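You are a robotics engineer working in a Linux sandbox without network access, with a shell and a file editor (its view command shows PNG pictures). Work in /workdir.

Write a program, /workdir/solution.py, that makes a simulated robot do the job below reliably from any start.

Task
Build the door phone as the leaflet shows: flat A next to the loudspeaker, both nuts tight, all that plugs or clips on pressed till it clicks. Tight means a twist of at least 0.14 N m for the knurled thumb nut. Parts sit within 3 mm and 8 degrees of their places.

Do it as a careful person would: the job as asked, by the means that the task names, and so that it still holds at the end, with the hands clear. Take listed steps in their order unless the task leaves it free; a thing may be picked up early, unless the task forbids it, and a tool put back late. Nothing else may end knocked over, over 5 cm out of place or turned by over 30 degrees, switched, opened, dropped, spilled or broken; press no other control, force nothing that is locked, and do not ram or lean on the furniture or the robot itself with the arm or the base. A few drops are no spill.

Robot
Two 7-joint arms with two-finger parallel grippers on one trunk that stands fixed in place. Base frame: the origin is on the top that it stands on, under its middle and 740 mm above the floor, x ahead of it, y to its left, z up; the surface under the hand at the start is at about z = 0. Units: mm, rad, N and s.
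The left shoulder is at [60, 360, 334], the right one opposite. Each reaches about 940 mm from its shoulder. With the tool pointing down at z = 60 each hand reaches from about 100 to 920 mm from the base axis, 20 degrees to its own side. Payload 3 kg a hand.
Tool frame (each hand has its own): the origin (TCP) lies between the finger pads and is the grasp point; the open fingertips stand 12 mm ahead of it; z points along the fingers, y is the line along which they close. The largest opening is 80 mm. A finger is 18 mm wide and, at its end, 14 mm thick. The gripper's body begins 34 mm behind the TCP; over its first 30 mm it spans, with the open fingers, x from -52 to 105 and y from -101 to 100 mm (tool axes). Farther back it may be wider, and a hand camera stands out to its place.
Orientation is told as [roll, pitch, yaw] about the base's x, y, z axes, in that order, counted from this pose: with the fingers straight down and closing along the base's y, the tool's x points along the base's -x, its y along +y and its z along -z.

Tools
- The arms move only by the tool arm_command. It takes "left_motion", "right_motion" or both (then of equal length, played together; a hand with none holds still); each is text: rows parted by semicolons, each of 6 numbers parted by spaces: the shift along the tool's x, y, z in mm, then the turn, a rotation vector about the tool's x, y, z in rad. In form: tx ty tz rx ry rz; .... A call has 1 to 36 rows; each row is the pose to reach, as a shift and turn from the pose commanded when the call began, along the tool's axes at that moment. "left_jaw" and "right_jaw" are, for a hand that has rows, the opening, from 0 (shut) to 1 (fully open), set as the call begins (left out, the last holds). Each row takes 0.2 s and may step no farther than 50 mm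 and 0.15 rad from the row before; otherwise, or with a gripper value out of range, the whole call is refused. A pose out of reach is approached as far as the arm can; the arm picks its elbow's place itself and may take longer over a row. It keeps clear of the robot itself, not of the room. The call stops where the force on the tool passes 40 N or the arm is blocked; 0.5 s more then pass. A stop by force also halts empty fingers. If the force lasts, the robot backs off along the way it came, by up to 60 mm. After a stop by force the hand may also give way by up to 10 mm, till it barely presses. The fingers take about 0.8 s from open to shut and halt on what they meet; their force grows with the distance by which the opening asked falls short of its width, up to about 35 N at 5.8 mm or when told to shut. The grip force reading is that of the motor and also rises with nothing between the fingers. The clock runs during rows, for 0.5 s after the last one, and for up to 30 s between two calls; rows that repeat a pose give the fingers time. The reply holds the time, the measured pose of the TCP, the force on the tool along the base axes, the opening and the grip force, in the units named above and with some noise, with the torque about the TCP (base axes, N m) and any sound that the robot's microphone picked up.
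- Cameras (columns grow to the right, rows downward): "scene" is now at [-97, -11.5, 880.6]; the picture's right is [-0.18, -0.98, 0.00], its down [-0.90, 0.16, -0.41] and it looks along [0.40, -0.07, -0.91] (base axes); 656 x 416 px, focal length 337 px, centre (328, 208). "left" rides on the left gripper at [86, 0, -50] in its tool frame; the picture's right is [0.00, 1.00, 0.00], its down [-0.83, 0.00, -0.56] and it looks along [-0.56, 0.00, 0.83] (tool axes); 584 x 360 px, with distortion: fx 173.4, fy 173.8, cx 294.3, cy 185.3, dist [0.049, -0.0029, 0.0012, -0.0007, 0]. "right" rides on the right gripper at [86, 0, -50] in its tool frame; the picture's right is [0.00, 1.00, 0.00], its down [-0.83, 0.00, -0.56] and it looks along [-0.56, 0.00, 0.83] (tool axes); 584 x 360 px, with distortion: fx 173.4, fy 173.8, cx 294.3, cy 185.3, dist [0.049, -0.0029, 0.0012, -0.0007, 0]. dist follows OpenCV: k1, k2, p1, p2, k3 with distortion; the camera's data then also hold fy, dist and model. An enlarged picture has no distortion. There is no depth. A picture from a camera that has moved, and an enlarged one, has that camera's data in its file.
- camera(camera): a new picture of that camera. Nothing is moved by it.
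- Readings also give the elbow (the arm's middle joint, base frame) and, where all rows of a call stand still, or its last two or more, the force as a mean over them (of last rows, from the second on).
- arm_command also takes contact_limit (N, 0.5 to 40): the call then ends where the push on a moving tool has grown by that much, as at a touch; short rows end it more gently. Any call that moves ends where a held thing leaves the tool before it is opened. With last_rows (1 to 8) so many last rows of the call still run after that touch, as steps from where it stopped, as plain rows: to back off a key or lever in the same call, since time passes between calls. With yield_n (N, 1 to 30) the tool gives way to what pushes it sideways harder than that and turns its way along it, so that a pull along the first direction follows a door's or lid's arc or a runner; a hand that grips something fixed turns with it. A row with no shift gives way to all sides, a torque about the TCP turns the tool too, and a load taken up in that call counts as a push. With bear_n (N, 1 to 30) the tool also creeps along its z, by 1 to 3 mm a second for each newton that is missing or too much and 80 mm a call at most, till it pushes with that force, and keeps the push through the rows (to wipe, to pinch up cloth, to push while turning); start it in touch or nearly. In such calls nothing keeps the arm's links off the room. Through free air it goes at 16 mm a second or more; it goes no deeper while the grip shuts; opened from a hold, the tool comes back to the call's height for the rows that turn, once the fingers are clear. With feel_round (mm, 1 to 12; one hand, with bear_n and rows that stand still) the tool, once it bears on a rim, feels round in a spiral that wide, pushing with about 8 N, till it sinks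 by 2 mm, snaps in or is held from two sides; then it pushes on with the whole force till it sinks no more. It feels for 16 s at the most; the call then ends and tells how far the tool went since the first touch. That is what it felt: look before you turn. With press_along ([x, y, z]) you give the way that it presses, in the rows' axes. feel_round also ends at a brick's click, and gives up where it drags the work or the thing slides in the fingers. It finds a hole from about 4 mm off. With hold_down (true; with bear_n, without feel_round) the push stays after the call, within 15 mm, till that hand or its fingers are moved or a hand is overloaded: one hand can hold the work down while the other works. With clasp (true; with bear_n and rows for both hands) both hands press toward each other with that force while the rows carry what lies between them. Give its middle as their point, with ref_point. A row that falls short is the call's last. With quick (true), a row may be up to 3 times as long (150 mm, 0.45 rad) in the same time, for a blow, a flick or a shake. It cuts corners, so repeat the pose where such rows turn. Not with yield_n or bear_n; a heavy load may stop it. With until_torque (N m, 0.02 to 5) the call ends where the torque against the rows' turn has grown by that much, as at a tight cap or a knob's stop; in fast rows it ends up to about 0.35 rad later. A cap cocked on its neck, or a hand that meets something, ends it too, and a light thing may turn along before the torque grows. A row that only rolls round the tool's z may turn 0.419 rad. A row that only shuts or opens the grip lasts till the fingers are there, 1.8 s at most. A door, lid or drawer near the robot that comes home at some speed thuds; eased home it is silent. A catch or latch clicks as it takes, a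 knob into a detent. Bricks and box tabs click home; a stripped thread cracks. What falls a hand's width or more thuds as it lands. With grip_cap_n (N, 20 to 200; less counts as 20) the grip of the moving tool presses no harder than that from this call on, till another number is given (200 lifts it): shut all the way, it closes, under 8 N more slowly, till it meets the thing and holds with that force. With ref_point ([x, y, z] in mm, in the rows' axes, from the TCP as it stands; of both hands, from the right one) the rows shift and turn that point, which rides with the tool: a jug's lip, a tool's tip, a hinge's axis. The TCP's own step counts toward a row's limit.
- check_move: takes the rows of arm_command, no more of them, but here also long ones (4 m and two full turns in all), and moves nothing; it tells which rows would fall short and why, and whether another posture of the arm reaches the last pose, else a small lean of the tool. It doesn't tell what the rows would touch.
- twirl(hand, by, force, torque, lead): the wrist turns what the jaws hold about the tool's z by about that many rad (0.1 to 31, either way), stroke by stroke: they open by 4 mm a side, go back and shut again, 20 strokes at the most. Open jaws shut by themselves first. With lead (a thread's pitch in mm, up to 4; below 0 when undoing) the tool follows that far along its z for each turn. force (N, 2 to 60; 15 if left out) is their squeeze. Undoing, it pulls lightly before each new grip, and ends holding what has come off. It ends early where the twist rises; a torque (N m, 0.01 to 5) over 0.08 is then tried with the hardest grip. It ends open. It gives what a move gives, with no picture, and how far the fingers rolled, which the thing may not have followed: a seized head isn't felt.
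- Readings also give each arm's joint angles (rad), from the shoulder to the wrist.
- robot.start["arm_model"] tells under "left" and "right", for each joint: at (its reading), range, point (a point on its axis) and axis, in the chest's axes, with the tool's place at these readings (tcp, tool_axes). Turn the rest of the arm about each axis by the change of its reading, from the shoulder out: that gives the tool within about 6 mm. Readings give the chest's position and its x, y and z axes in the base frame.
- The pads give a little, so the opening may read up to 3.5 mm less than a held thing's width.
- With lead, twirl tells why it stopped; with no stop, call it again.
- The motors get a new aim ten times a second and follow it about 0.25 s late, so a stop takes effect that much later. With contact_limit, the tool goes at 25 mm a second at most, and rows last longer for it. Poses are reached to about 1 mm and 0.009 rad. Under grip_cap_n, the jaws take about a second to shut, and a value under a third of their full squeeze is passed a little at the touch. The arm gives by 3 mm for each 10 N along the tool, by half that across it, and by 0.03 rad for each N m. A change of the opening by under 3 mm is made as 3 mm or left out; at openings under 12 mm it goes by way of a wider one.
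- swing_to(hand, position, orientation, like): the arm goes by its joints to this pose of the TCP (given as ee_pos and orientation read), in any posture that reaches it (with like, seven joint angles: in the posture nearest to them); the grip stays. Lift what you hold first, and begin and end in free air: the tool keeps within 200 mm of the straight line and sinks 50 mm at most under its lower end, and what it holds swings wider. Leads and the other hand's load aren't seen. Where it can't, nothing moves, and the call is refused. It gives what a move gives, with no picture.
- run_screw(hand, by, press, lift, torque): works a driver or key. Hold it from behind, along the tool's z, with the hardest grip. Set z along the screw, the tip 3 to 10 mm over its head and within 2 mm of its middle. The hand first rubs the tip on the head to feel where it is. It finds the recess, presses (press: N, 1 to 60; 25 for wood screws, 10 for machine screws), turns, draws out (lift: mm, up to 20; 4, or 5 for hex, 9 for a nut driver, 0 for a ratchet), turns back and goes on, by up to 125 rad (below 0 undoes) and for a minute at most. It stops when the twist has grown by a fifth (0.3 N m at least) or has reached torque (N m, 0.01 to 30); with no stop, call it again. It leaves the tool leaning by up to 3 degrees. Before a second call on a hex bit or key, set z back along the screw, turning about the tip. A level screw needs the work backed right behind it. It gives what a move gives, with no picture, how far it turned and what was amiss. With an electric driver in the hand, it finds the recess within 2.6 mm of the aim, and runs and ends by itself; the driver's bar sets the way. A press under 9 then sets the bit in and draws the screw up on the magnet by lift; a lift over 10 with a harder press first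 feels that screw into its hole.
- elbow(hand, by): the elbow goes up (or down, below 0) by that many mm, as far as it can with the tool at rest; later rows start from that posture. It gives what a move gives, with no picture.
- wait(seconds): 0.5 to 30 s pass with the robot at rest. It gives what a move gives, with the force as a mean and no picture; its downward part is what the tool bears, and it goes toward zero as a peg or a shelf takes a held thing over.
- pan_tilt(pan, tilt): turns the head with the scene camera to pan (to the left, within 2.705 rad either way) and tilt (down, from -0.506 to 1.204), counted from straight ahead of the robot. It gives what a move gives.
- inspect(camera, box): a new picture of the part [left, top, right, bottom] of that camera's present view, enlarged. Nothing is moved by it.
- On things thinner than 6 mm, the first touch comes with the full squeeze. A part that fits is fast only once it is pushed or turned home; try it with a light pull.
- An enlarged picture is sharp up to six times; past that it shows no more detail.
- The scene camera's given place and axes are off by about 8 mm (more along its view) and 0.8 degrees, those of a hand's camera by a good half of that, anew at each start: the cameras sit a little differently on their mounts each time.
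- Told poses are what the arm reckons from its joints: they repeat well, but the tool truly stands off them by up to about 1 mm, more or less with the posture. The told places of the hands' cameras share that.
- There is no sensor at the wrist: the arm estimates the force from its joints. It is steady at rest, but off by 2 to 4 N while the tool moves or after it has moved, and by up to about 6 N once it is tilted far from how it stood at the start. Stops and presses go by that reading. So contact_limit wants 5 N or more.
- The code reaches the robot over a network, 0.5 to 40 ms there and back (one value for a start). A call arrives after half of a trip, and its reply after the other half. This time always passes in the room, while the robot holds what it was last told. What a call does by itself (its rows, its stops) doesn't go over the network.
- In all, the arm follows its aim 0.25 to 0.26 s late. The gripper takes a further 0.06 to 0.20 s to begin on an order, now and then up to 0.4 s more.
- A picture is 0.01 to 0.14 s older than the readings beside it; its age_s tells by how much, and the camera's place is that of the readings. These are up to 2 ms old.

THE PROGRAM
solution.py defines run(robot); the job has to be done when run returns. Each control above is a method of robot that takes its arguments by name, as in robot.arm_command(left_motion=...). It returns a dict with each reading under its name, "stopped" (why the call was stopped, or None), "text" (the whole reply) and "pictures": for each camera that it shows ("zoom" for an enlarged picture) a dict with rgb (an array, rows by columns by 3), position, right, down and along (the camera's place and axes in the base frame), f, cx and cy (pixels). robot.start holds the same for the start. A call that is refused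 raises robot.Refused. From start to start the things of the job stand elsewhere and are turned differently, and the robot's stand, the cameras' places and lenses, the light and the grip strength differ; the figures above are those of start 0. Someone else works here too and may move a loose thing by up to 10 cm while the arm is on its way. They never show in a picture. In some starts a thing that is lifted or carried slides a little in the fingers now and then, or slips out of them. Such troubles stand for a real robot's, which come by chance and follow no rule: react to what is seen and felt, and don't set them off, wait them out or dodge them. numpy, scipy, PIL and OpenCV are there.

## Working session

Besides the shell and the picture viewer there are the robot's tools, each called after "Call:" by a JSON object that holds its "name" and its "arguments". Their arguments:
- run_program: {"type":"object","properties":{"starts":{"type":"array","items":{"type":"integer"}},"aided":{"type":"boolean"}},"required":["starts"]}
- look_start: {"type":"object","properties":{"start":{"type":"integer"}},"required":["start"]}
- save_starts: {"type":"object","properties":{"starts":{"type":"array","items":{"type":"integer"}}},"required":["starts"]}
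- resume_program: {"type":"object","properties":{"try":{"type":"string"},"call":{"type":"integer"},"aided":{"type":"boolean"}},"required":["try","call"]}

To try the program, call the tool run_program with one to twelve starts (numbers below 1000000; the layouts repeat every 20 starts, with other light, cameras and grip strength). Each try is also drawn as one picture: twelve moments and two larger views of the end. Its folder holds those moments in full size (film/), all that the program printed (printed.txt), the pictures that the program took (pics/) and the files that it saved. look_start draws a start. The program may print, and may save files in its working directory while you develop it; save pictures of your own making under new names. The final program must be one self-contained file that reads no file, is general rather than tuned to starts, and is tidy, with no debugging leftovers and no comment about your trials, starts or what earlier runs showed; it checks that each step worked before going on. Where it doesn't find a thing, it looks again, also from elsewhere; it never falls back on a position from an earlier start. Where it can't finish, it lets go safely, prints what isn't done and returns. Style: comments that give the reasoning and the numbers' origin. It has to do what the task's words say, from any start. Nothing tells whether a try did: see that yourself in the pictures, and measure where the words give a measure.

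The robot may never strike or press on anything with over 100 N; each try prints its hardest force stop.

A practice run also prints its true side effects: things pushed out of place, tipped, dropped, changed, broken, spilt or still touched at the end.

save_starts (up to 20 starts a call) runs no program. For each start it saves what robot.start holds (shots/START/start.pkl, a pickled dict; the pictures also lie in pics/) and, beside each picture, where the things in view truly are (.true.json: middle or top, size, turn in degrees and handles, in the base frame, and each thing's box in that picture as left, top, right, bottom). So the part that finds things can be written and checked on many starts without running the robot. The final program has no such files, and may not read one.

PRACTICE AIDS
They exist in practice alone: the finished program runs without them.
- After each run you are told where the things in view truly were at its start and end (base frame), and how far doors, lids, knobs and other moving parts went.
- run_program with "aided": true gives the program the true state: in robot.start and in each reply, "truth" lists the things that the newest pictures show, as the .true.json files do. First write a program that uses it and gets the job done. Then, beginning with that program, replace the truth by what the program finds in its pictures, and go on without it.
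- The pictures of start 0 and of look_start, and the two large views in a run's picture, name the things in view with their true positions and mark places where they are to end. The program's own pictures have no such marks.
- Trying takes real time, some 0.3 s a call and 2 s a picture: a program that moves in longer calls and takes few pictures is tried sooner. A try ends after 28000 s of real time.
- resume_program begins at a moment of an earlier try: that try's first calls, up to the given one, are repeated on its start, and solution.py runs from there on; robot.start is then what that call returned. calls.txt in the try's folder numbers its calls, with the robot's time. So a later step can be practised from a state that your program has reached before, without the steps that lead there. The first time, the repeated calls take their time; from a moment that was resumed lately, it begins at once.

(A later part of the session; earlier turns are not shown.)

```bash
cd /workdir && cat src/k_handle.py src/l_job.py
```

```text
# ---------------------------------------------------------------------------
# Handling: taking, handing over, setting down and seating a part
# ---------------------------------------------------------------------------

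LIGHT_PUSH, FIRM_PUSH = 12.0, 33.0  # N; push fits take up to 25 N, and the arm stops by itself at 40 N
NUT_SIZE, NUT_PITCH, NUT_RUN = 20.0, 1.0, 4.5  # mm; the thread takes this far above the cover
NUT_TWIST = 0.2  # N m; the 0.14 asked for, and what the wrist's estimate may be off by


@contextlib.contextmanager
def noting_failure(scene, hand, target):
    """Keeps in mind a pose at which something went wrong, so that the next plan differs."""
    try:
        yield
    except Trouble:
        scene.failed.append((hand, target))
        raise


def close_on(rig, part, pick):
    """From the standoff, feel the way to the part and grip it."""
    hand, target = pick.hand, part.frame @ pick.spin @ pick.tool
    rig.move(hand, backed_off(target, STANDOFF - 5))
    free = rig.force(hand)
    if rig.feel(hand, target):
        rig.ease_off(hand, free, target[:3, 2], 0.6)
    if not differs(rig.tool(hand), target, 3, 0.05):
        rig.grip(hand, 0)
        # The pads give by a good millimetre.
        if abs(rig.opening(hand) + 1.2 - pick.width) < 2.5:
            found = inverse(part.frame @ pick.spin) @ rig.tool(hand)
            part.hand, part.width, part.hold = hand, pick.width, pose(found[:3, 3], pick.hold[:3, :3])
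            rig.held = part
            return
        rig.grip(hand, pick.opening)
    rig.slide(hand, backed_off(rig.tool(hand), STANDOFF))
    raise Trouble(f"the {hand} hand didn't get hold of the {part.kind.name}")


def take(rig, planner, only_to_move=False):
    """Pick a part up. It is looked at from above and again just before the grip, as it may be moved at any time."""
    scene, part, looked = rig.scene, planner.part, False
    for _ in range(5):
        pick, planned, close = planner.pick(only_to_move), part.frame, False
        if pick:
            hand, target = pick.hand, planned @ pick.spin @ pick.tool
            close = looked and not differs(rig.tool(hand), backed_off(target, HOVER), 80, 0.4)
            with noting_failure(scene, hand, target):
                if close:
                    rig.move(hand, backed_off(target, STANDOFF), opening=pick.opening)
                else:
                    rig.travel(hand, backed_off(target, HOVER))
        elif looked:
            raise Cramped(f"there is no way to take the {part.kind.name} where it lies")
        else:
            hand = watch(rig, part.middle, 190)
            target = rig.tool(hand)
        with noting_failure(scene, hand, target):
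            # What is seen again and again but never felt is taken for a trick of the light.
            if part.misses == 3 or not look_at(rig, hand, part, afresh=not close):
                scene.mistaken.append(part)
                scene.lose(part)
                raise Trouble(f"the {part.kind.name} isn't where it seemed to be")
            if close and not differs(planned, part.frame, 2.5, 0.12):
                part.misses += 1
                close_on(rig, part, pick)
                break
        looked = True
    else:
        raise Trouble(f"the {part.kind.name} looks different each time")
    scene.loose.remove(part)
    part.misses = 0
    # Straight up out of a nest first.
    rig.slide(hand, shifted(rig.tool(hand), (NEST_HEIGHT + 4) * EZ), 6)
    rig.slide(hand, backed_off(rig.tool(hand), STANDOFF))
    look_in_hand(rig)


def make_room(rig, planner):
    """For a part that the fingers can't get at: take a neighbour away, else shove the part itself."""
    scene, part = rig.scene, planner.part
    own = Blocks(placed_blocks(part.frame, part.kind.blocks))
    for other in sorted(scene.loose, key=lambda other: np.linalg.norm(other.middle - part.middle)):
        # An opened finger takes up about 25 mm.
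        if other is not part and own.gap(placed_balls(other.frame, outline(other.kind))) < 25:
            with contextlib.suppress(Cramped):
                return take(rig, Planner(rig, other, other.kind.seats[0]), only_to_move=True)
    cost, move = planner.shoving()
    if cost == np.inf:
        scene.lose(part)
        raise Trouble(f"the {part.kind.name} can't be shoved either")
    hand, tool, shift = move
    with noting_failure(scene, hand, tool):
        rig.travel(hand, backed_off(tool, STANDOFF))
    rig.grip(hand, 0)
    if rig.feel(hand, tool) or rig.feel(hand, shifted(tool, shift), LIGHT_PUSH):
        scene.failed.append((hand, tool))
    part.frame = shifted(part.frame, (rig.tool(hand) - tool)[:3, 3] * [1, 1, 0])
    scene.lose(part)
    rig.slide(hand, backed_off(shifted(rig.tool(hand), -2 * unit(shift)), STANDOFF), 12)


def let_go(rig):
    part, rig.held = rig.held, None
    part.frame = rig.tool(part.hand) @ inverse(part.hold)
    rig.scene.loose.append(part)
    rig.grip(part.hand, part.width + LET_GO)
    rig.slide(part.hand, backed_off(rig.tool(part.hand), STANDOFF), 12)


def set_down(rig, frame):
    part = rig.held
    target = frame @ part.hold
    rig.travel(part.hand, shifted(target, 35 * EZ))
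    free = rig.force(part.hand)
    if rig.feel(part.hand, shifted(target, -1.5 * EZ)):
        rig.ease_off(part.hand, free, -EZ)
    let_go(rig)


def hand_over(rig, planner, giving):
    part, giver = rig.held, rig.held.hand
    rig.travel(giver, giving)
    look_in_hand(rig)
    cost, pick = planner.taking(giver, part.hold, part.width, rig.tool(giver))
    if cost == np.inf:
        return
    taker, shape = pick.hand, part.kind.shape
    rig.travel(taker, backed_off(part.frame @ pick.tool, HOVER), other=rig.joints(giver))
    look_in_hand(rig)
    rig.move(taker, backed_off(part.frame @ pick.tool, STANDOFF), opening=pick.opening)
    # The two arms disagree by up to 2 mm, so the taker goes by its own camera.
    view = rig.view(taker, part.middle, shape.radius + 14)
    view.explain(view.screens)
    starts = [part.frame, best_placings(shape, view, [part.frame], grid_shifts(4, 0.5, view.frame[:3, :3]), 1, 0.4)[0][1]]
    fit = max((fit_edges(shape, start, view, leeway(start, np.eye(3), [1.0] * 3, [0.03] * 3)) for start in starts),
              key=lambda fit: fit.found)
    part.frame = fit.frame if fit.found > 0.4 else part.frame
    opening = part.width + 2 * LET_GO
    try:
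        close_on(rig, part, pick)
    except Trouble:
        rig.slide(taker, backed_off(rig.tool(taker), STANDOFF))
        raise
    rig.grip(giver, opening)
    rig.move(giver, backed_off(rig.tool(giver), HOVER), 15)
    look_in_hand(rig)


def line_up(rig, planner, seated):
    """Bring the held part over its seat. Returns the tool's pose with the part at home, or None if its hold is no good."""
    scene, part = rig.scene, rig.held
    hand, kind = part.hand, part.kind
    spin = inverse(scene.seat_frame(planner.seat)) @ seated

    def over(height):
        return shifted(scene.seat_frame(planner.seat) @ spin @ part.hold, height * EZ)

    # The cover would hide the whole chassis from the camera, so it waits beside it.
    aside = 100 * scene.chassis[:3, 1] * (kind is COVER)
    high = shifted(over(kind.entry + 30), aside)
    if differs(rig.tool(hand), high, 60, 0.3):
        rig.travel(hand, high)
    else:
        rig.move(hand, high)
    look_in_hand(rig)
    if planner.seating(hand, part.hold, part.width, seated)[0] == np.inf:
        return None
    view = rig.view(hand, place(scene.chassis, [*planner.seat[:2], planner.seat[2] + 10]), 40 + kind.shape.radius / 2)
    view.screens.append((kind.shape, part.frame))
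    measure_chassis(rig, view)
    rig.move(hand, over(kind.entry + 30))
    if rig.feel(hand, over(kind.entry + 8)):
        raise Trouble(f"something is in the way of the {kind.name}")
    # Part and socket in one picture: what the camera and the arm are off by cancels out.
    view = rig.view(hand, place(rig.tool(hand) @ inverse(part.hold), [0, 0, 3]), kind.shape.radius + 22)
    measure_hold(rig, view)
    if kind is not COVER:
        measure_chassis(rig, view)
    return over(0)


def insert(rig, home):
    """Lower the held part into its seat with a light push; tells whether it went in."""
    hand, kind = rig.held.hand, rig.held.kind
    free = rig.force(hand)

    def is_in():
        # Heights in the hand are good to about 1 mm.
        return rig.tool(hand)[2, 3] - home[2, 3] < kind.catch + 1.4

    # The joints stick by up to 0.7 mm; each stage makes up for what the last one missed.
    for height in (kind.entry + 4, kind.entry + 1, -1.5):
        if rig.feel(hand, shifted(home, height * EZ)):
            break
    if not is_in():
        rig.press(hand, free, LIGHT_PUSH, home)
    if not is_in():
        rig.ease_off(hand, free, -EZ)
        rig.rows(hand, np.zeros((4, 6)), bear_n=LIGHT_PUSH, feel_round=2.5, press_along=(-rig.tool(hand)[2, :3]).tolist())
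    went_in = is_in()
    if went_in and kind is not NUT:
        rig.press(hand, free, FIRM_PUSH if kind.clicks else LIGHT_PUSH, home)
    rig.ease_off(hand, free, -EZ)
    return went_in


def press_home(rig, kind, seat):
    """Press on a part with the fingertips, if it slid in the grip before it clicked."""
    scene = rig.scene
    # The hood has no lid, so the fingers stand on its side walls. Else they line up with the phone, clear of the plates.
    x, opening, yaw = (-7, 48, 0) if kind is HOOD else (0, 0, np.pi / 2)
    top = scene.seat_frame(seat) @ pose([x, 0, kind.shape.corners[:, 2].max() + FINGERTIP], DOWN)
    room = Blocks(scene.blocks())
    hand, home = min(itertools.product(HANDS, (yawed(top, yaw), yawed(top, yaw - np.pi))),
                     key=lambda option: rig.posture(*option, room)[0])
    rig.travel(hand, shifted(home, 30 * EZ))
    rig.grip(hand, opening)
    free = rig.force(hand)
    rig.feel(hand, shifted(home, -EZ))
    rig.press(hand, free, FIRM_PUSH, home)
    rig.ease_off(hand, free, -EZ)
    rig.slide(hand, shifted(home, STANDOFF * EZ))
    return hand


def tighten(rig, hand, seat):
    """Run down a nut that stands on its stud, and tighten it; tells whether it came up firm after its full run."""
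    # The fingertips stay 2 mm above the lens, which stands 6 mm above the cover: they hold the nut's top 7 mm.
    lowest = place(rig.scene.seat_frame(seat), [0, 0, 8 + FINGERTIP])
    rig.grip(hand, NUT_SIZE + 2 * LET_GO)
    height, rolled, firm = NUT_RUN, 0, 0
    # The twist is only an estimate, so it has to rise twice running.
    for _ in range(7):
        rig.move(hand, pose(lowest + height * EZ, rig.tool(hand)[:3, :3]), 6)
        angle = 3 if firm else 20
        # The hand follows the nut down as far as it may; a stroke's worth beyond that the arm gives.
        lead = float(np.clip(height / (angle / (2 * np.pi)), 0.1, NUT_PITCH))
        reply = rig.call("twirl", hand=hand, by=angle, force=30, torque=NUT_TWIST, lead=lead)
        rolled, firm = rolled + reply["fingers rolled"], (firm + 1) * ("the twist" in reply["text"])
        height = max(height - lead * reply["fingers rolled"] / (2 * np.pi), 0)
        if firm == 2 or rig.opening(hand) < NUT_SIZE - 4:
            break
    # Last, a turn with the hardest grip: the pads slip on the knurl at about 0.22 N m, which spares the thread.
    rig.move(hand, pose(lowest, rig.tool(hand)[:3, :3]), 6, opening=NUT_SIZE + 2 * LET_GO)
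    rig.grip(hand, 0)
    rig.rows(hand, [[0, 0, 0, 0, 0, angle] for angle in (0.1, 0.2, 0.3, 0.4, 0.5, 0.5)])
    rig.grip(hand, NUT_SIZE + 2 * LET_GO)
    rig.slide(hand, backed_off(rig.tool(hand), STANDOFF), 12)
    return firm == 2 and rolled > 2 * np.pi * NUT_RUN / NUT_PITCH


def unscrew(rig, hand, part, seat):
    """Take a nut off its stud again. It is never just pulled, as that would lift the whole phone."""
    rig.feel(hand, pose(place(rig.scene.seat_frame(seat), [0, 0, 10 + FINGERTIP]), rig.tool(hand)[:3, :3]))
    for _ in range(4):
        rig.call("twirl", hand=hand, by=-20, force=35, lead=-NUT_PITCH)
        # It ends open, unless it holds what has come off.
        if rig.opening(hand) < NUT_SIZE + 2:
            break
    if abs(rig.opening(hand) - NUT_SIZE) < 3:
        rig.scene.loose.remove(part)
        rig.held, part.hand, part.hold = part, hand, pose([0, 0, 7 + FINGERTIP], DOWN)
    else:
        rig.scene.lose(part)
    rig.slide(hand, backed_off(rig.tool(hand), STANDOFF), 6)
    if rig.held:
        look_in_hand(rig)


def sits_right(rig, hand, part, seat):
    """Look whether the part that the hand has just left is in its seat; its frame is brought up to date."""
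    scene, kind, before = rig.scene, part.kind, rig.scene.seated
    view = rig.view(hand, place(scene.seat_frame(seat), kind.shape.middle), min(kind.shape.radius + 28, 110))
    scene.seated += ((kind, seat),)
    with contextlib.suppress(Trouble):
        measure_chassis(rig, view)
    scene.seated = before
    home = spun_toward(kind, scene.seat_frame(seat), view.eye - part.middle)
    seen = fitted_in_phone(scene, kind, home, view)
    part.frame, part.score = seen.frame, seen.score
    return seen.score > 0.3 and not differs(home, seen.frame, 2.2, 0.09)


def seat_part(rig, planner, seated):
    """Put the held part in its seat, make it fast and check it. It stays in the hand if it has to be taken otherwise."""
    scene, part, seat = rig.scene, rig.held, planner.seat
    hand, kind = part.hand, part.kind
    home = line_up(rig, planner, seated)
    if home is None:
        return
    clicks = rig.clicks
    if not insert(rig, home):
        rig.slide(hand, shifted(home, (kind.entry + 20) * EZ), 12)
        look_in_hand(rig)
        raise Trouble(f"the {kind.name} didn't go in")
    if kind is NUT:
        rig.held, part.frame = None, scene.seat_frame(seat)
        scene.loose.append(part)
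        fast = tighten(rig, hand, seat)
    else:
        let_go(rig)
        for _ in range(2):
            if kind.clicks and rig.clicks <= clicks:
                hand = press_home(rig, kind, seat)
        fast = rig.clicks > clicks
    # What has clicked or come up firm can only be in its place, whatever a picture seems to show.
    if not sits_right(rig, hand, part, seat) and not fast:
        if kind is NUT:
            unscrew(rig, hand, part, seat)
        raise Trouble(f"the {kind.name} doesn't sit right")
    if kind.clicks and not fast:
        raise Trouble(f"the {kind.name} didn't click")
    scene.loose.remove(part)
    scene.seated += ((kind, seat),)


# ---------------------------------------------------------------------------
# The job
# ---------------------------------------------------------------------------

ATTEMPTS = 20  # for each step
MISHAPS = Trouble, ValueError, IndexError, cv2.error  # a picture with nothing to fit may end in one of the last three


def missing_kinds(rig):
    """One entry for each part whose whereabouts aren't known."""
    kinds = [kind for kind, _ in STEPS[len(rig.scene.seated):]]
    for part in rig.scene.loose + [rig.held] * bool(rig.held):
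        kinds.remove(part.kind)
    return kinds


def survey(scene, views, wanted, least=FAINT, anywhere=False):
    centre = place(scene.chassis, [0, 23, 0])
    scene.loose += search(scene, views, wanted, centre, (200, 540), scene.loose, scene.mistaken, least, anywhere)


def get_ready(rig):
    """Find the bench, calibrate both hands' cameras and find the parts."""
    for more_tries in (True, True, False):
        try:
            clear_hands(rig)
            find_bench(rig)
            sightings, views, offset = [], [], next(rig.scene.standpoints)
            for hand in HANDS:
                calibrate(rig, hand, sightings)
                views.append(survey_view(rig, hand, offset))
                measure_leaflet(rig, hand)
            return survey(rig.scene, views, missing_kinds(rig))
        except MISHAPS as trouble:
            if not more_tries:
                raise
            print(f"Looking again: {trouble}.")


def hunt(rig, kind):
    """Look for a part: where it was lost, else all over the bench."""
    scene = rig.scene
    if scene.lost_at is not None:
        spot, scene.lost_at = scene.ground(scene.lost_at), None
        view = rig.view(watch(rig, spot, 300), spot, 140)
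        scene.loose += search(scene, [view], missing_kinds(rig), spot, (130, 130), scene.loose, scene.mistaken)
    if scene.lying(kind):
        return
    offset = next(scene.standpoints)
    views = [survey_view(rig, hand, offset) for hand in HANDS]
    # A doubtful match may be sitting on the part that is missing.
    scene.loose = [part for part in scene.loose if part.score > 0.5]
    survey(scene, views, missing_kinds(rig))
    if not scene.lying(kind):
        # It may have fallen on the phone. The best match anywhere will do, as a close look comes next.
        survey(scene, views, [kind], POSSIBLE, anywhere=True)
    if not scene.lying(kind):
        raise Trouble(f"the {kind.name} can't be found")


def carry_on(rig, planner, only_to_move=False):
    """Do the next thing with the held part: seat it, else hand it over, else put it where it is easier to take."""
    part = rig.held
    hold = part.hand, part.hold, part.width
    if not only_to_move:
        cost, seated = planner.seating(*hold)
        if cost < np.inf:
            return seat_part(rig, planner, seated)
        cost, giving = planner.handing(*hold)
        if cost < np.inf:
            return hand_over(rig, planner, giving)
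    cost, frame = planner.setting_down(*hold)
    if cost == np.inf:
        raise Trouble(f"there is no place to put the {part.kind.name}")
    set_down(rig, frame)


def build_in(rig, kind, seat):
    """One step of the leaflet, tried again from whatever state a mishap has left."""
    scene, troubles, moves, stale = rig.scene, 0, 0, 0
    for _ in range(4 * ATTEMPTS):
        stale += 1
        try:
            if rig.held:
                # A hold that leads nowhere is given up, and the part is taken anew.
                moves += 1
                carry_on(rig, Planner(rig, rig.held, seat), only_to_move=moves > 4 or rig.held.kind is not kind)
            elif stale > 12:
                # A step takes five turns at most if all goes well: things aren't as they are believed to be.
                scene.loose, scene.lost_at, stale = [], None, 0
            elif scene.lying(kind):
                # The part that was handled last is the last in the list.
                moves, planner = 0, Planner(rig, scene.lying(kind)[-1], seat)
                try:
                    take(rig, planner)
                except Cramped:
                    make_room(rig, planner)
            else:
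                hunt(rig, kind)
        except MISHAPS as trouble:
            print(f"{kind.name}: {trouble}")
            troubles += 1
        if (kind, seat) in scene.seated:
            return
        if troubles == ATTEMPTS:
            break
    raise Trouble(f"gave up on the {kind.name}")


def clear_hands(rig):
    if rig.held:
        carry_on(rig, Planner(rig, rig.held, rig.held.kind.seats[0]), only_to_move=True)
    for hand in sorted(HANDS, key=lambda hand: rig.tool(hand)[2, 3]):
        rig.park(hand)


def run(robot):
    rig = Rig(robot, Scene())
    try:
        get_ready(rig)
        for kind, seat in STEPS:
            build_in(rig, kind, seat)
    except MISHAPS as trouble:
        print(f"Stopped: {trouble}.")
    try:
        clear_hands(rig)
    except MISHAPS as trouble:
        print(f"The hands aren't clear: {trouble}.")
    left = [kind.name for kind, _ in STEPS[len(rig.scene.seated):]]
    print("Not built in: " + ", ".join(left) + "." if left else "The door phone is built.")
```

```bash
cd /workdir && cat src/j_look.py src/h_find.py
```

```text
# ---------------------------------------------------------------------------
# Close looks: at a part that lies, at a part in the hand, and at the chassis
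# ---------------------------------------------------------------------------

PRINT_GRAIN = 0.2  # mm a pixel in the picture of a plate's lettering


@functools.lru_cache(maxsize=None)
def inked_word():
    """The word FLAT where it stands on a plate's top of 22 x 6 mm."""
    ink = np.zeros((round(6 / PRINT_GRAIN), round(22 / PRINT_GRAIN)), np.uint8)
    for stroke in np.round(16 * ((LETTERING.reshape(-1, 2, 2) + [11, 3]) / PRINT_GRAIN - 0.5)).astype(np.int32):
        cv2.polylines(ink, [stroke], False, 255, 2, cv2.LINE_AA, 4)
    return cv2.GaussianBlur(np.float32(ink), (0, 0), 1.3)


def legibility(frame, view):
    """How well a plate's top reads as FLAT in that frame, and with the plate turned end for end."""
    top = place(frame, [0, 0, 25])
    if view.scale(top) * frame[:3, 2] @ unit(view.eye - top) < 1.2:
        return np.zeros(2)
    along, up = np.meshgrid(*(np.arange(PRINT_GRAIN / 2 - half, half, PRINT_GRAIN) for half in (11.6, 4)))
    patch = view.sample(view.project(place(frame, np.stack([-up, along, 25 + 0 * up], -1))))
    # The print is light on the dark plates and dark on the yellow one.
    level = patch.mean(-1)
    ink = np.abs(level - np.median(level))
    return np.array([cv2.matchTemplate(ink, np.ascontiguousarray(inked_word()[::way, ::way]),
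                                       cv2.TM_CCOEFF_NORMED).max() for way in (1, -1)])


def bore_shade(frame, view, end):
    """The brightness in the middle of a nut's end, as a share of that round it."""
    x, y = np.meshgrid(*[np.arange(-7, 7.1, 0.25)] * 2)
    level = view.sample(view.project(place(frame, np.stack([x, y, end + 0 * x], -1)))).mean(-1)
    level, radius = cv2.GaussianBlur(level, (0, 0), 3), np.hypot(x, y)
    return (level[radius < 2.5].min() + 5) / (np.percentile(level[(radius > 4.5) & (radius < 7)], 25) + 5)


def righted(kind, frame, view):
    """The frame, turned end for end if a name plate's lettering or a nut's bore says so."""
    if kind in PLATES:
        straight, turned = legibility(frame, view)
        if turned > max(straight + 0.08, 0.4):
            return frame @ pose(axes=about(2, np.pi))
    elif kind is NUT:
        facing = frame[:3, 2] @ unit(view.eye - place(frame, kind.shape.middle))
        # Only the foot has a bore. It reads about 0.3, and the plain top 0.85 and more.
        if abs(facing) > 0.35 and (bore_shade(frame, view, 15 * (facing > 0)) < 0.7) == (facing > 0):
            return frame @ pose(15 * EZ, about(0, np.pi))
    return frame


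def refitted(scene, part, view):
    """The part fitted anew from where it was last seen."""
    view.explain(view.screens)
    starts = part.frame, sharpened(part.kind.shape, view, part.frame)
    return max((settled(scene, part.kind, start, view) for start in starts), key=lambda fitted: fitted.score)


def fitted_in_phone(scene, kind, frame, view):
    """A part that stands in the phone, fitted by those of its edges that the phone doesn't hide."""
    phone = [(assembly(scene.seated), scene.chassis)] * (kind is not COVER)
    fit = fit_edges(kind.shape, frame, view, leeway(frame, np.eye(3), [1.5] * 3, [0.05] * 3), screens=phone)
    return Part(kind, righted(kind, fit.frame, view), fit.found - 0.1)


def look_at(rig, hand, part, afresh):
    """Bring a lying part's frame up to date; tells whether it is still about there.

    Afresh, all its attitudes are tried again, and its neighbours are measured too.
    """
    scene, kind = rig.scene, part.kind
    view = rig.view(hand, part.middle, min(kind.shape.radius + (30 if afresh else 15), 130))
    others = [other for other in scene.loose if other is not part]
    options = [refitted(scene, part, view)]
    if afresh or options[0].score < part.score - 0.15:
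        options += search(scene, [view], [kind], part.middle, (0, 0), others)
    if scene.over_phone(part.middle):
        options.append(fitted_in_phone(scene, kind, part.frame, view))
    best = max(options, key=lambda option: option.score)
    if best.score < LIKELY:
        return False
    part.frame, part.score = spun_toward(kind, righted(kind, best.frame, view), part.frame[:3, 0]), best.score
    for other in others:
        if afresh and showing([view], other.middle, 5):
            again = refitted(scene, other, view)
            other.frame = again.frame if again.score > 0.55 else other.frame
    return True


def measure_hold(rig, view):
    """Fit the held part to a picture of its own hand's camera. It may have slid or turned between the pads."""
    part = rig.held
    shape, tool = part.kind.shape, rig.tool(part.hand)
    expected = tool @ inverse(part.hold)
    middle = place(expected, shape.middle)
    sight = unit(np.cross(tool[:3, 1], np.cross(middle - view.eye, tool[:3, 1])))
    frames = [shifted(turned_about(expected, tool[:3, 3], angle * tool[:3, 1]), depth * sight)
              for angle in np.arange(-6, 7) * min(0.08, 3 / shape.radius) for depth in range(-12, 13, 3)]
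    # Across the pads it can be off only by what the camera is.
    shifts = [along * np.cross(sight, tool[:3, 1]) + across * tool[:3, 1]
              for along in np.arange(-12, 12.1, 0.5) for across in (0, -0.7, 0.7, -1.4, 1.4)]
    view.explain(view.screens)
    starts = [expected] + [frame for _, frame in best_placings(shape, view, frames, np.array(shifts), 3, 0.4)]
    # The pads centre the part and square it; only in their own plane is it free.
    fits = [fit_edges(shape, start, view, leeway(start, tool[:3, :3], [2, 0.5, 2], [0.015, 0.1, 0.015]))
            for start in starts]
    unturned = leeway(expected, tool[:3, :3], [1, 0.5, 1], [0.01, 0.002, 0.01])
    fits += [fit_edges(shape, expected, view, unturned, reaches) for reaches in ((2.5, 1.2, 0.7), (0.9, 0.7))]

    def merit(fit):
        """Mostly it hasn't moved, and a small turn or a shift along the sight shows only faintly."""
        step = step_between(expected, fit.frame)
        return fit.found - min(0.015 * np.linalg.norm(step[:3]), 0.05) - min(3 * np.linalg.norm(step[3:]), 0.04)

    fit = max(fits, key=merit)
    if fit.found < 0.4:
        raise Trouble(f"the {part.kind.name} doesn't sit in the fingers as it should")
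    part.frame, part.score = righted(part.kind, fit.frame, view), fit.found
    part.hold = inverse(part.frame) @ tool
    view.screens.append((shape, part.frame))


def look_in_hand(rig):
    part = rig.held
    middle = place(rig.tool(part.hand) @ inverse(part.hold), part.kind.shape.middle)
    measure_hold(rig, rig.view(part.hand, middle, part.kind.shape.radius + 12))


def measure_chassis(rig, view):
    """Bring the chassis' frame up to date: its board lies loose, and each posture of an arm errs differently."""
    scene = rig.scene
    view.explain(view.screens)
    # The wider the search, the more millimetres of edge it takes to rule out a chance match.
    for reach, least in ((4, 50), (25, 120), (110, 200)):
        fit = track(assembly(scene.seated), levelled(scene.chassis), view, reach, 1.5)
        if fit.found > 0.5 and fit.length > least:
            scene.chassis = fit.frame
            return
    raise Trouble("the chassis isn't where it was")


def watch(rig, point, distance):
    """Bring a camera over a place; returns the hand, which is the one that gets there most easily."""
    room, options = Blocks(rig.scene.blocks()), []
    for hand, yaw, angle, (tip, roll) in itertools.product(
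            HANDS, np.arange(-2, 3) * np.pi / 4, (0.3, 0.6), ((0, 0), (0.4, 0), (0.4, 0.4), (0.4, -0.4))):
        tool = aimed(rig, hand, point, distance, turn(EY * tip) @ turn(EX * roll) @ turn(EZ * yaw) @ DOWN, angle)
        sight = point - place(tool, rig.camera_mount(hand)[:3, 3])
        far = np.linalg.norm(rig.tool(hand)[:3, 3] - tool[:3, 3]) / 500
        options.append((2 * angle_between(sight, -EZ) + 0.2 * abs(yaw) + far + 9 * (tool[2, 3] < 90), hand, tool))
    cost, best = cheapest(np.array([option[0] for option in options]),
                          lambda k: (rig.posture(*options[k][1:], room)[0], options[k][1:]))
    if cost == np.inf:
        raise Trouble(f"neither camera gets a view of {point.round()}")
    rig.travel(*best)
    return best[0]


# ---------------------------------------------------------------------------
# Finding the parts
# ---------------------------------------------------------------------------

# Scores of a match. From near, a part gets 0.45 and more; from afar, a faint one 0.37; chance gives up to 0.4.
CERTAIN, LIKELY, FAINT, POSSIBLE = 0.6, 0.42, 0.36, 0.3


def grounded(kind, axes):
    """The frame of a part with these axes that stands on z = 0 with its middle over the origin."""
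    return pose(np.r_[-axes[:2] @ kind.shape.middle, -(kind.shape.corners @ axes[2]).min()], axes)


@functools.lru_cache(maxsize=None)
def attitudes(kind, leaning):
    """The ways in which a part can lie on a level top, or lean on something."""
    ups = np.array(kind.rests)
    if leaning and kind.symmetry == 0:
        ups = about(1, np.linspace(0, np.pi, 13)) @ EZ
    elif leaning:
        ups = spread_directions(130)
        ups = ups[(ups[:, 1] >= 0) | (kind.symmetry == 1)]
        # The cover is too broad to end up on edge.
        ups = ups[(ups[:, 2] > 0.93) | (kind is not COVER)]
    # Steps in yaw move the part's rim by about 5 mm.
    turns = 24 if leaning and kind is not COVER else max(36, int(kind.shape.radius * 1.2))
    frames = []
    for up in ups:
        count = turns if abs(up[2]) < 0.99 else turns // kind.symmetry if kind.symmetry else 1
        frames += [grounded(kind, turn(EZ * 2 * np.pi * k / turns) @ shortest_turn(up, EZ)) for k in range(count)]
    return np.array(frames)


def turned_about(frame, point, vector):
    return pose(point + turn(vector) @ (frame[:3, 3] - point), turn(vector) @ frame[:3, :3])


def sharpened(shape, view, frame):
    """A coarse guess, improved by trying the attitudes and places round it."""
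    for angle in (0.14, 0.07):
        vectors = np.array(list(itertools.product((0, -1, 1), repeat=3))) * min(angle, 3 / shape.radius)
        frames = [turned_about(frame, place(frame, shape.middle), vector) for vector in vectors]
        frame = best_placings(shape, view, frames, grid_shifts(2.1, 0.7), 1)[0][1]
    return frame


def stem_contrast(frame, view):
    """How much brighter a bell push's body is than its stem, as a logarithm; a low figure if the stem is hidden."""
    marks, _, paints = stencil(PUSH.shape, ((view.eye - frame[:3, 3]) @ frame[:3, :3] @ SIGHT_LINES.T).argmax())
    levels = view.sample(view.project(place(frame, marks[None, EDGE_MARKS:EDGE_MARKS + FACE_MARKS])))[0].mean(-1) + 30
    stem = paints[:FACE_MARKS] == PAINT_MAP["dark"]
    return np.log(np.percentile(levels[~stem], 85) / np.median(levels[stem])) if 0 < stem.mean() < 1 else 0.2


def judged(scene, kind, frame, view, slack):
    """The part fitted to the picture from that first guess, scored by its edges and its paints."""
    fit = fit_edges(kind.shape, frame, view, slack, (2.0, 1.2, 0.7), scene.nests_under(place(frame, kind.shape.middle)))
    # A stripe has a part's sides but not its ends. A real part has half of its share or more in every direction.
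    found = min(fit.found, 0.1 + 1.6 * fit.weakest)
    # A side that shows few edges fits almost anything, so few edges count for less.
    doubt = 3 * kind.shape.radius
    edges = (found * fit.length + 0.3 * doubt) / (fit.length + doubt)
    painted = stencil_scores(kind.shape, view, fit.frame[None], grid_shifts(1, 0.5), 0.65).max()
    # Any grey streak could pass for chrome, but a real push shows a contrast of 0.65 or more to its black stem.
    flatness = np.clip(0.65 - stem_contrast(fit.frame, view), 0, 1) if kind is PUSH else 0
    return Part(kind, fit.frame, 0.65 * edges + 0.35 * painted - 0.3 * flatness)


def lowered(kind, frame, view, level):
    """The frame slid along the line of sight, so that its picture stays the same, till it touches that level."""
    sight = place(frame, kind.shape.middle) - view.eye
    return shifted(frame, sight * (level - place(frame, kind.shape.corners)[:, 2].min()) / sight[2])


def rests_of(kind):
    """The part's ways of lying, each as (its rank, the direction that is up in it)."""
    rests = list(enumerate(kind.rests))
    return rests + [(number, -rest) for number, rest in rests if kind.symmetry == 2 and not rest[2]]


def nearest_rest(kind, frame):
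    rests = rests_of(kind)
    if kind.symmetry == 0:
        rests = [(number, rest if rest[2] else unit(frame[2, :3] * [1, 1, 0])) for number, rest in rests]
    return max(rests, key=lambda rest: rest[1] @ frame[2, :3])


def settled(scene, kind, frame, view):
    """The part fitted freely, or, if that does about as well, as lying flat on the board or the table."""
    free = judged(scene, kind, frame, view, leeway(frame, np.eye(3), [4, 4, 3], [0.15] * 3))
    number, up = nearest_rest(kind, free.frame)
    tilt, options = angle_between(up, free.frame[2, :3]), [free]
    # A free fit always gains a little by chance, and most parts lie in their usual way.
    free.score -= 0.04 if tilt > 0.13 else 0.08
    if tilt < 0.35 and not scene.over_phone(free.middle):
        flat = turned_about(free.frame, free.middle, turn_vector(shortest_turn(free.frame[:3, :3] @ up, EZ)))
        for level in (0, BOARD_TOP):
            start = lowered(kind, flat, view, level)
            # On the board its middle has to be over it; on the table no part of it may be in the board.
            if (scene.level(place(start, kind.shape.middle), 3) if level
                    else not scene.level(place(start, kind.shape.corners), -5).any()):
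                slack = leeway(start, np.eye(3), [3, 3, 0.4], [0.001, 0.001, 0.1])
                options.append(judged(scene, kind, start, view, slack))
    part = max(options, key=lambda option: option.score)
    part.score -= 0.04 * (number > 0)
    return part


def showing(views, point, margin):
    """The views that show the point with so many mm to spare, the nearest first."""
    return sorted((view for view in views if view.inside(view.project(point), margin * view.scale(point))),
                  key=lambda view: np.linalg.norm(view.eye - point))


def paint_area(view, paint, point, radius):
    """Square millimetres of that paint near the point that nothing known explains."""
    maps, shrink = view.cues(point, 0.65)
    scale = view.scale(point) * shrink
    (left, top), reach = (view.project(point) * shrink).astype(int) + MARGIN, int(radius * scale)
    patch = maps[PAINT_MAP[paint], max(top - reach, 0):top + reach, max(left - reach, 0):left + reach]
    return cv2.erode(np.uint8(patch > 150), np.ones((3, 3))).sum() / scale ** 2


def distrust(mistaken, kind, frame):
    """What to take off the score of a match, if a hand has come there in vain before."""
    middle = place(frame, kind.shape.middle)
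    return 0.1 * sum(part.kind is kind and np.linalg.norm(part.middle - middle) < 15 for part in mistaken)


def sightings_of(scene, kind, views, spots, pitch, leaning, mistaken):
    """The likeliest places of that kind of part round these spots, each fitted."""
    radius, guesses = kind.shape.radius, []
    step = 2.5 if leaning or radius > 40 else 1.5
    for spot in spots:
        middle = spot + 12 * EZ
        for view in showing(views, middle, -pitch / 2)[:1]:
            if paint_area(view, kind.paint, middle, pitch / 2 + (0 if leaning else 0.6 * radius)) > 8:
                frames = attitudes(kind, leaning) + pose(spot) - np.eye(4)
                shifts = grid_shifts(pitch / 2 + 1, step)
                guesses += [(score - distrust(mistaken, kind, frame), frame, view)
                            for score, frame in best_placings(kind.shape, view, frames, shifts, 6, step / 2.3)]
    parts, tried = [], []
    for score, frame, view in sorted(guesses, key=lambda guess: -guess[0]):
        middle = place(frame, kind.shape.middle)
        rivals = [up for other, up in tried if np.linalg.norm(middle - other) < 12]
        # Each place gets a few fits, in attitudes that differ.
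        if (score > 0.28 and len(rivals) < 4 and all(up @ frame[:3, 2] < 0.97 for up in rivals)
                and len(tried) < 4 * (len(kind.seats) + 1)):
            tried.append((middle, frame[:3, 2]))
            parts.append(settled(scene, kind, sharpened(kind.shape, view, frame) if leaning else frame, view))
            parts[-1].score -= distrust(mistaken, kind, parts[-1].frame)
    return parts


def overlap(one, other):
    """Do two parts claim the same space?"""
    def inside(part, host):
        points = as_balls(place(part.frame, part.kind.shape.points[::5]))
        return (Blocks(placed_blocks(host.frame, host.kind.blocks)).gaps(points) < 1).mean()
    return max(inside(one, other), inside(other, one)) > 0.15


def search(scene, views, wanted, centre, reach, known, mistaken=(), least=LIKELY, anywhere=False):
    """Look for parts of the wanted kinds, within reach (x, y) of a place, apart from the known ones."""
    pitch = 36
    spots = centre + grid_shifts(max(reach), pitch)
    spots = [scene.ground(spot) for spot in spots if (np.abs(spot - centre)[:2] <= reach).all()]
    fixed = [(LEAFLET, scene.leaflet)] + [(kind.shape, scene.seat_frame(seat)) for kind, seat in scene.seated]
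    found = []
    # The most telling parts come first, so that what they cover can't mislead the search for the rest.
    for kind in (*PLATES, FOB, SPEAKER, CAMERA, COVER, BEZEL, NUT, HOOD, PUSH):
        count, sightings = wanted.count(kind), []
        # A poor match of a part lying flat may be a good one of that part leaning.
        for leaning, enough in ((False, CERTAIN), (True, least)):
            if not count:
                break
            # Nests, sockets and print could pass for the colourless parts; the vivid ones may stand in nests.
            plain = kind.paint in ("dark", "steel", "chrome") and not anywhere
            fixture = [(FIXTURE, scene.chassis), (CAPTION, scene.chassis)] * plain
            for view in views:
                view.explain(fixed + fixture + view.screens + [(p.kind.shape, p.frame) for p in [*known, *found]])
            sightings += sightings_of(scene, kind, views, spots, pitch, leaning, mistaken)
            for part in sorted(sightings, key=lambda part: -part.score):
                if count and part.score > enough and not any(overlap(part, other) for other in [*known, *found]):
                    found.append(part)
                    count -= 1
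    for view in views:
        view.forget_cues()
    return found
```

```bash
cd /workdir && cat src/d_parts.py && sed -n 1,75p src/a_geom.py
```

```text
# ---------------------------------------------------------------------------
# The parts: their bulk, where they can be gripped, and where they belong
# ---------------------------------------------------------------------------


def block(size, low, high, at=(0, 0)):
    """A box, or with one size a cylinder, as (frame, size, is round)."""
    return pose([*at, (low + high) / 2]), (size[0], size[-1], high - low), len(size) == 1


def placed_blocks(frame, blocks):
    return [(frame @ own, size, is_round) for own, size, is_round in blocks]


@dataclass(eq=False)
class Kind:
    """One kind of part.

    grips: (block, axis) for each pair of faces that the jaws can take.
    rests: the part's directions that point up when it lies still on a level top, the usual one first.
    seats: where its foot ends up, in the chassis' frame.
    entry: how far it goes in from the first possible touch.
    catch: from how far above its seat a light push no longer takes it down.
    symmetry: how often it looks the same in a full turn; 0 if it is round.
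    """

    name: str
    shape: Shape
    blocks: list
    grips: list
    rests: list
    seats: list
    entry: float
    catch: float = 0.0
    symmetry: int = 1
    clicks: bool = False
    paint: str = "dark"


def round_kind(name, faces, diameter, height, seats, entry, rests=(EZ, -EZ), shank=0, **more):
    whole = block((diameter,), 0, height)
    return Kind(name, Shape(faces, 0.7), [whole], [(block((diameter,), shank, height), 1), (whole, 2)],
                rests, seats, entry, symmetry=0, **more)


def plate_kind(letter, colour, x):
    body, whole = block((14, 26), 7, 25), block((14, 26), 0, 25)
    return Kind(f"name plate {letter}", Shape(plate_faces(colour), 0.7), [whole],
                [(body, 1), (body, 0), (block((11, 23), 0, 25), 2)], (EZ, EX, EY, -EZ), [(x, PLATE_Y, 11)], 7,
                symmetry=2, paint=colour)


CAMERA_BODY, LENS, FOB_BODY = block((30, 30), 5, 17), block((14,), 17, 29), block((28, 40), 5, 19)
HOOD_WALLS = [block((3, 65), 0, 52, (-31, 0))] + [
    block((length, 3), 0, height, (length / 2 - 32.5, y)) for y in (-31, 31) for length, height in ((45, 52), (65, 42))]

CAMERA = Kind("camera module", Shape(camera_faces(), 0.7), [block((30, 30), 0, 17), LENS],
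              [(CAMERA_BODY, 1), (CAMERA_BODY, 0), (LENS, 1)], (EZ,), [(CAMERA_X, 0, 11)], 5, 3, clicks=True,
              paint="green")
SPEAKER = round_kind("loudspeaker", speaker_faces(), 36, 15, [(SPEAKER_X, 0, 10)], 5)
FOB = Kind("fob reader", Shape(fob_faces(), 0.7), [block((28, 40), 0, 19)],
           [(FOB_BODY, 1), (FOB_BODY, 0), (block((18, 26), 0, 19), 2)], (EZ, -EZ, EX, -EX), [(FOB_X, 0, 11)], 5,
           2, clicks=True, paint="blue")
PLATES = [plate_kind(*plate) for plate in zip("ABC", ("red", "yellow", "teal"), FLATS_X)]
# The push beside the fob reader goes in first, while the fingers still have room on its other side.
PUSH = round_kind("bell push", push_faces(), 13, 26, [(x, PUSH_Y, 11) for x in FLATS_X[::-1]], 7, rests=(EX, -EZ),
                  shank=7, catch=1.5, clicks=True, paint="chrome")
# The cover is taken at its middle, as the pads can't keep it level from elsewhere.
COVER = Kind("cover", Shape(cover_faces()), [block((276, 58), 0, 30)], [(block((14, 58), 0, 30), 1)], (EZ,),
             [(0, 0, 4)], 20, paint="steel")
NUT = round_kind("thumb nut", nut_faces(), 20, 15, [(x, 0, 34) for x in (-STUD_X, STUD_X)], 8, (EZ, EX, -EZ),
                 catch=5)
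BEZEL = round_kind("lens bezel", bezel_faces(), 26, 12, [(CAMERA_X, 0, 34)], 6, catch=3, clicks=True)
# The hood is taken over its centre of mass; pressed nearer its closed end, it tips instead of clicking.
HOOD = Kind("rain hood", Shape(hood_faces()), HOOD_WALLS,
            [(block((22, 65), 0, 52, (-11, 0)), 1), (block((3, 20), 0, 52, (-31, 0)), 0)], (EZ, EX, EY, -EY),
            [(-109, 0, 4)], 30, 25, clicks=True)

# In the order of the leaflet's steps.
KINDS = [CAMERA, SPEAKER, FOB, *PLATES, PUSH, COVER, NUT, BEZEL, HOOD]
STEPS = [(kind, seat) for kind in KINDS for seat in kind.seats]

FIXTURE = Shape(base_faces() + socket_faces() + nest_faces(), 2)
NEST_SHAPES = {at: Shape(socket(rect, outer, hole, 0, NEST_HEIGHT, "dark", at), 2) for outer, hole, at in NESTS}
LEAFLET = Shape(leaflet_faces(), 2)
CAPTION = Shape([(rect(144, 7, DECAL, (0, -70.5)), "white")], 2)  # the line of print on the board
# Board, nests and chassis in the chassis' frame; then the heap of cloth and the post beyond the board's TOP end.
BENCH = ([block(BOARD_SIZE, -BOARD_TOP, 0, BOARD_MIDDLE), block(CRADLE, 0, 5), block((270, 52), 0, 10),
          block((27, 27), 0, 16, (CAMERA_X, 0)), block((43.4,), 0, 15, (SPEAKER_X, 0)),
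          block((25, 33), 0, 16, (FOB_X, 0))]
         + [block(outer, 0, NEST_HEIGHT, at) for outer, _, at in NESTS]
         + [block((16, 46), 0, 18, (x, 0)) for x in FLATS_X]
         + [block((size,), 0, top, (x, 0)) for x in (-STUD_X, STUD_X) for size, top in ((9, 31), (5, 42))]
         + [block((230,), -BOARD_TOP, 70, (-489, 121)), block((170,), 0, 135, (-489, 121)),
            block((140,), 0, 900, (-710, 210))])
TABLE = block((4000, 4000), -100, 0)
LEAFLET_BLOCKS = placed_blocks(LEAFLET_SHEET, [block(LEAFLET_SIZE, -150, 0, (0, 155))])


@functools.lru_cache(maxsize=2)
def assembly(seated):
    """The chassis with these parts built in.

    The base's edges don't count, as it is dark on dark. Nor do those of the small parts, which have
    play, except when the cover is next: then they hide the sockets, and the cover has to pass over them.
    """
    faces, backing = socket_faces(), base_faces()
    cover_is_next = STEPS[len(seated):][:1] == [(COVER, COVER.seats[0])]
    for kind, seat in seated:
        counted = faces if kind is COVER or cover_is_next else backing
        counted.extend((corners + seat, colour) for corners, colour in kind.shape.faces)
    return Shape(faces, backing=backing)


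@dataclass(eq=False)
class Part:
    """A part and where it was last seen; hold is the tool's pose in its frame while a hand has it."""

    kind: Kind
    frame: np.ndarray
    score: float = 0.0
    hand: str = None
    hold: np.ndarray = None
    width: float = 0.0
    misses: int = 0  # grips that came to nothing

    @property
    def middle(self):
        return place(self.frame, self.kind.shape.middle)


class Scene:
    """Where everything is believed to be."""

    def __init__(self):
        self.chassis = self.leaflet = None
        self.loose = []  # parts that lie about
        self.seated = ()  # (kind, seat) of the parts that are built in
        self.lost_at = None  # where a part was last before it went missing
        self.failed = []  # (hand, tool pose) of the picks that came to nothing
        self.mistaken = []  # parts that weren't there when a hand came for them
        self.standpoints = itertools.cycle(((0, 0), (-70, 60), (60, -60)))  # so that each survey sees it differently

    def lying(self, kind):
        return [part for part in self.loose if part.kind is kind]

    def lose(self, part):
        self.loose = [other for other in self.loose if other is not part]
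        self.lost_at = part.middle

    def seat_frame(self, seat):
        return self.chassis @ pose(seat)

    def items(self, without=None):
        """(kind, frame) of all parts that aren't in a hand."""
        return ([(kind, self.seat_frame(seat)) for kind, seat in self.seated]
                + [(part.kind, part.frame) for part in self.loose if part is not without])

    def blocks(self, without=None):
        blocks = [TABLE]
        if self.chassis is not None:
            blocks += placed_blocks(self.chassis, BENCH)
        if self.leaflet is not None:
            blocks += placed_blocks(self.leaflet, LEAFLET_BLOCKS)
        for kind, frame in self.items(without):
            blocks += placed_blocks(frame, kind.blocks)
        return blocks

    def level(self, points, margin=0.0):
        """Height of the table, or of the board for places within that margin of it."""
        local = place(inverse(self.chassis), points)[..., :2] - BOARD_MIDDLE
        return BOARD_TOP * (np.abs(local) < np.divide(BOARD_SIZE, 2) + margin).all(-1)

    def nests_under(self, point):
        local = place(inverse(self.chassis), point)[:2]
        return [(shape, self.chassis) for at, shape in NEST_SHAPES.items() if np.linalg.norm(local - at) < 8]

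    def over_phone(self, point):
        return (np.abs(place(inverse(self.chassis), point)[:2]) < (142, 30)).all()

    def ground(self, point):
        """The place under a point where a thing would lie; on the phone that is the sockets or the cover."""
        phone = 34 if any(kind is COVER for kind, _ in self.seated) else 15
        return np.r_[point[:2], self.level(point) + phone * self.over_phone(point)]
"""Builds the door phone as its leaflet shows.

Every part is known by its shape and paints. The hands' cameras are calibrated on the chassis and
then find the parts by fitting those shapes to their pictures. Each part is taken in a way that lets
it go into its seat, if need be by way of the other hand or of the table. Over the seat, part and
socket are measured in one picture; the part is felt in and pressed till it clicks, or twirled
tight. After a mishap the step goes on from whatever a new look shows.
"""

import contextlib
import functools
import itertools
from dataclasses import dataclass

import cv2
import numpy as np
from scipy.optimize import least_squares
from scipy.spatial.transform import Rotation

# ---------------------------------------------------------------------------
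# Poses: 4 x 4 matrices, mm and rad
# ---------------------------------------------------------------------------

EX, EY, EZ = np.eye(3)
DOWN = np.diag([-1.0, 1.0, -1.0])  # the tool's axes at orientation [0, 0, 0]


def pose(position=(0, 0, 0), axes=None):
    result = np.eye(4)
    result[:3, 3] = position
    if axes is not None:
        result[:3, :3] = axes
    return result


def turn(vector):
    return Rotation.from_rotvec(vector).as_matrix()


def turn_vector(axes):
    return Rotation.from_matrix(axes).as_rotvec()


def inverse(frame):
    return pose(-frame[:3, :3].T @ frame[:3, 3], frame[:3, :3].T)


def place(frame, points):
    return np.asarray(points, float) @ frame[:3, :3].T + frame[:3, 3]


def shifted(frame, shift):
    return pose(frame[:3, 3] + shift, frame[:3, :3])


def nudged(frame, step):
    """The frame after a shift and a turn along its own axes."""
    return frame @ pose(step[:3], turn(step[3:]))


def step_between(start, end):
    relative = inverse(start) @ end
    return np.r_[relative[:3, 3], turn_vector(relative[:3, :3])]


def differs(one, other, shift, angle):
    step = step_between(one, other)
    return np.linalg.norm(step[:3]) > shift or np.linalg.norm(step[3:]) > angle


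def unit(vector):
    return vector / np.maximum(np.linalg.norm(vector, axis=-1, keepdims=True), 1e-9)


def angle_between(a, b):
```

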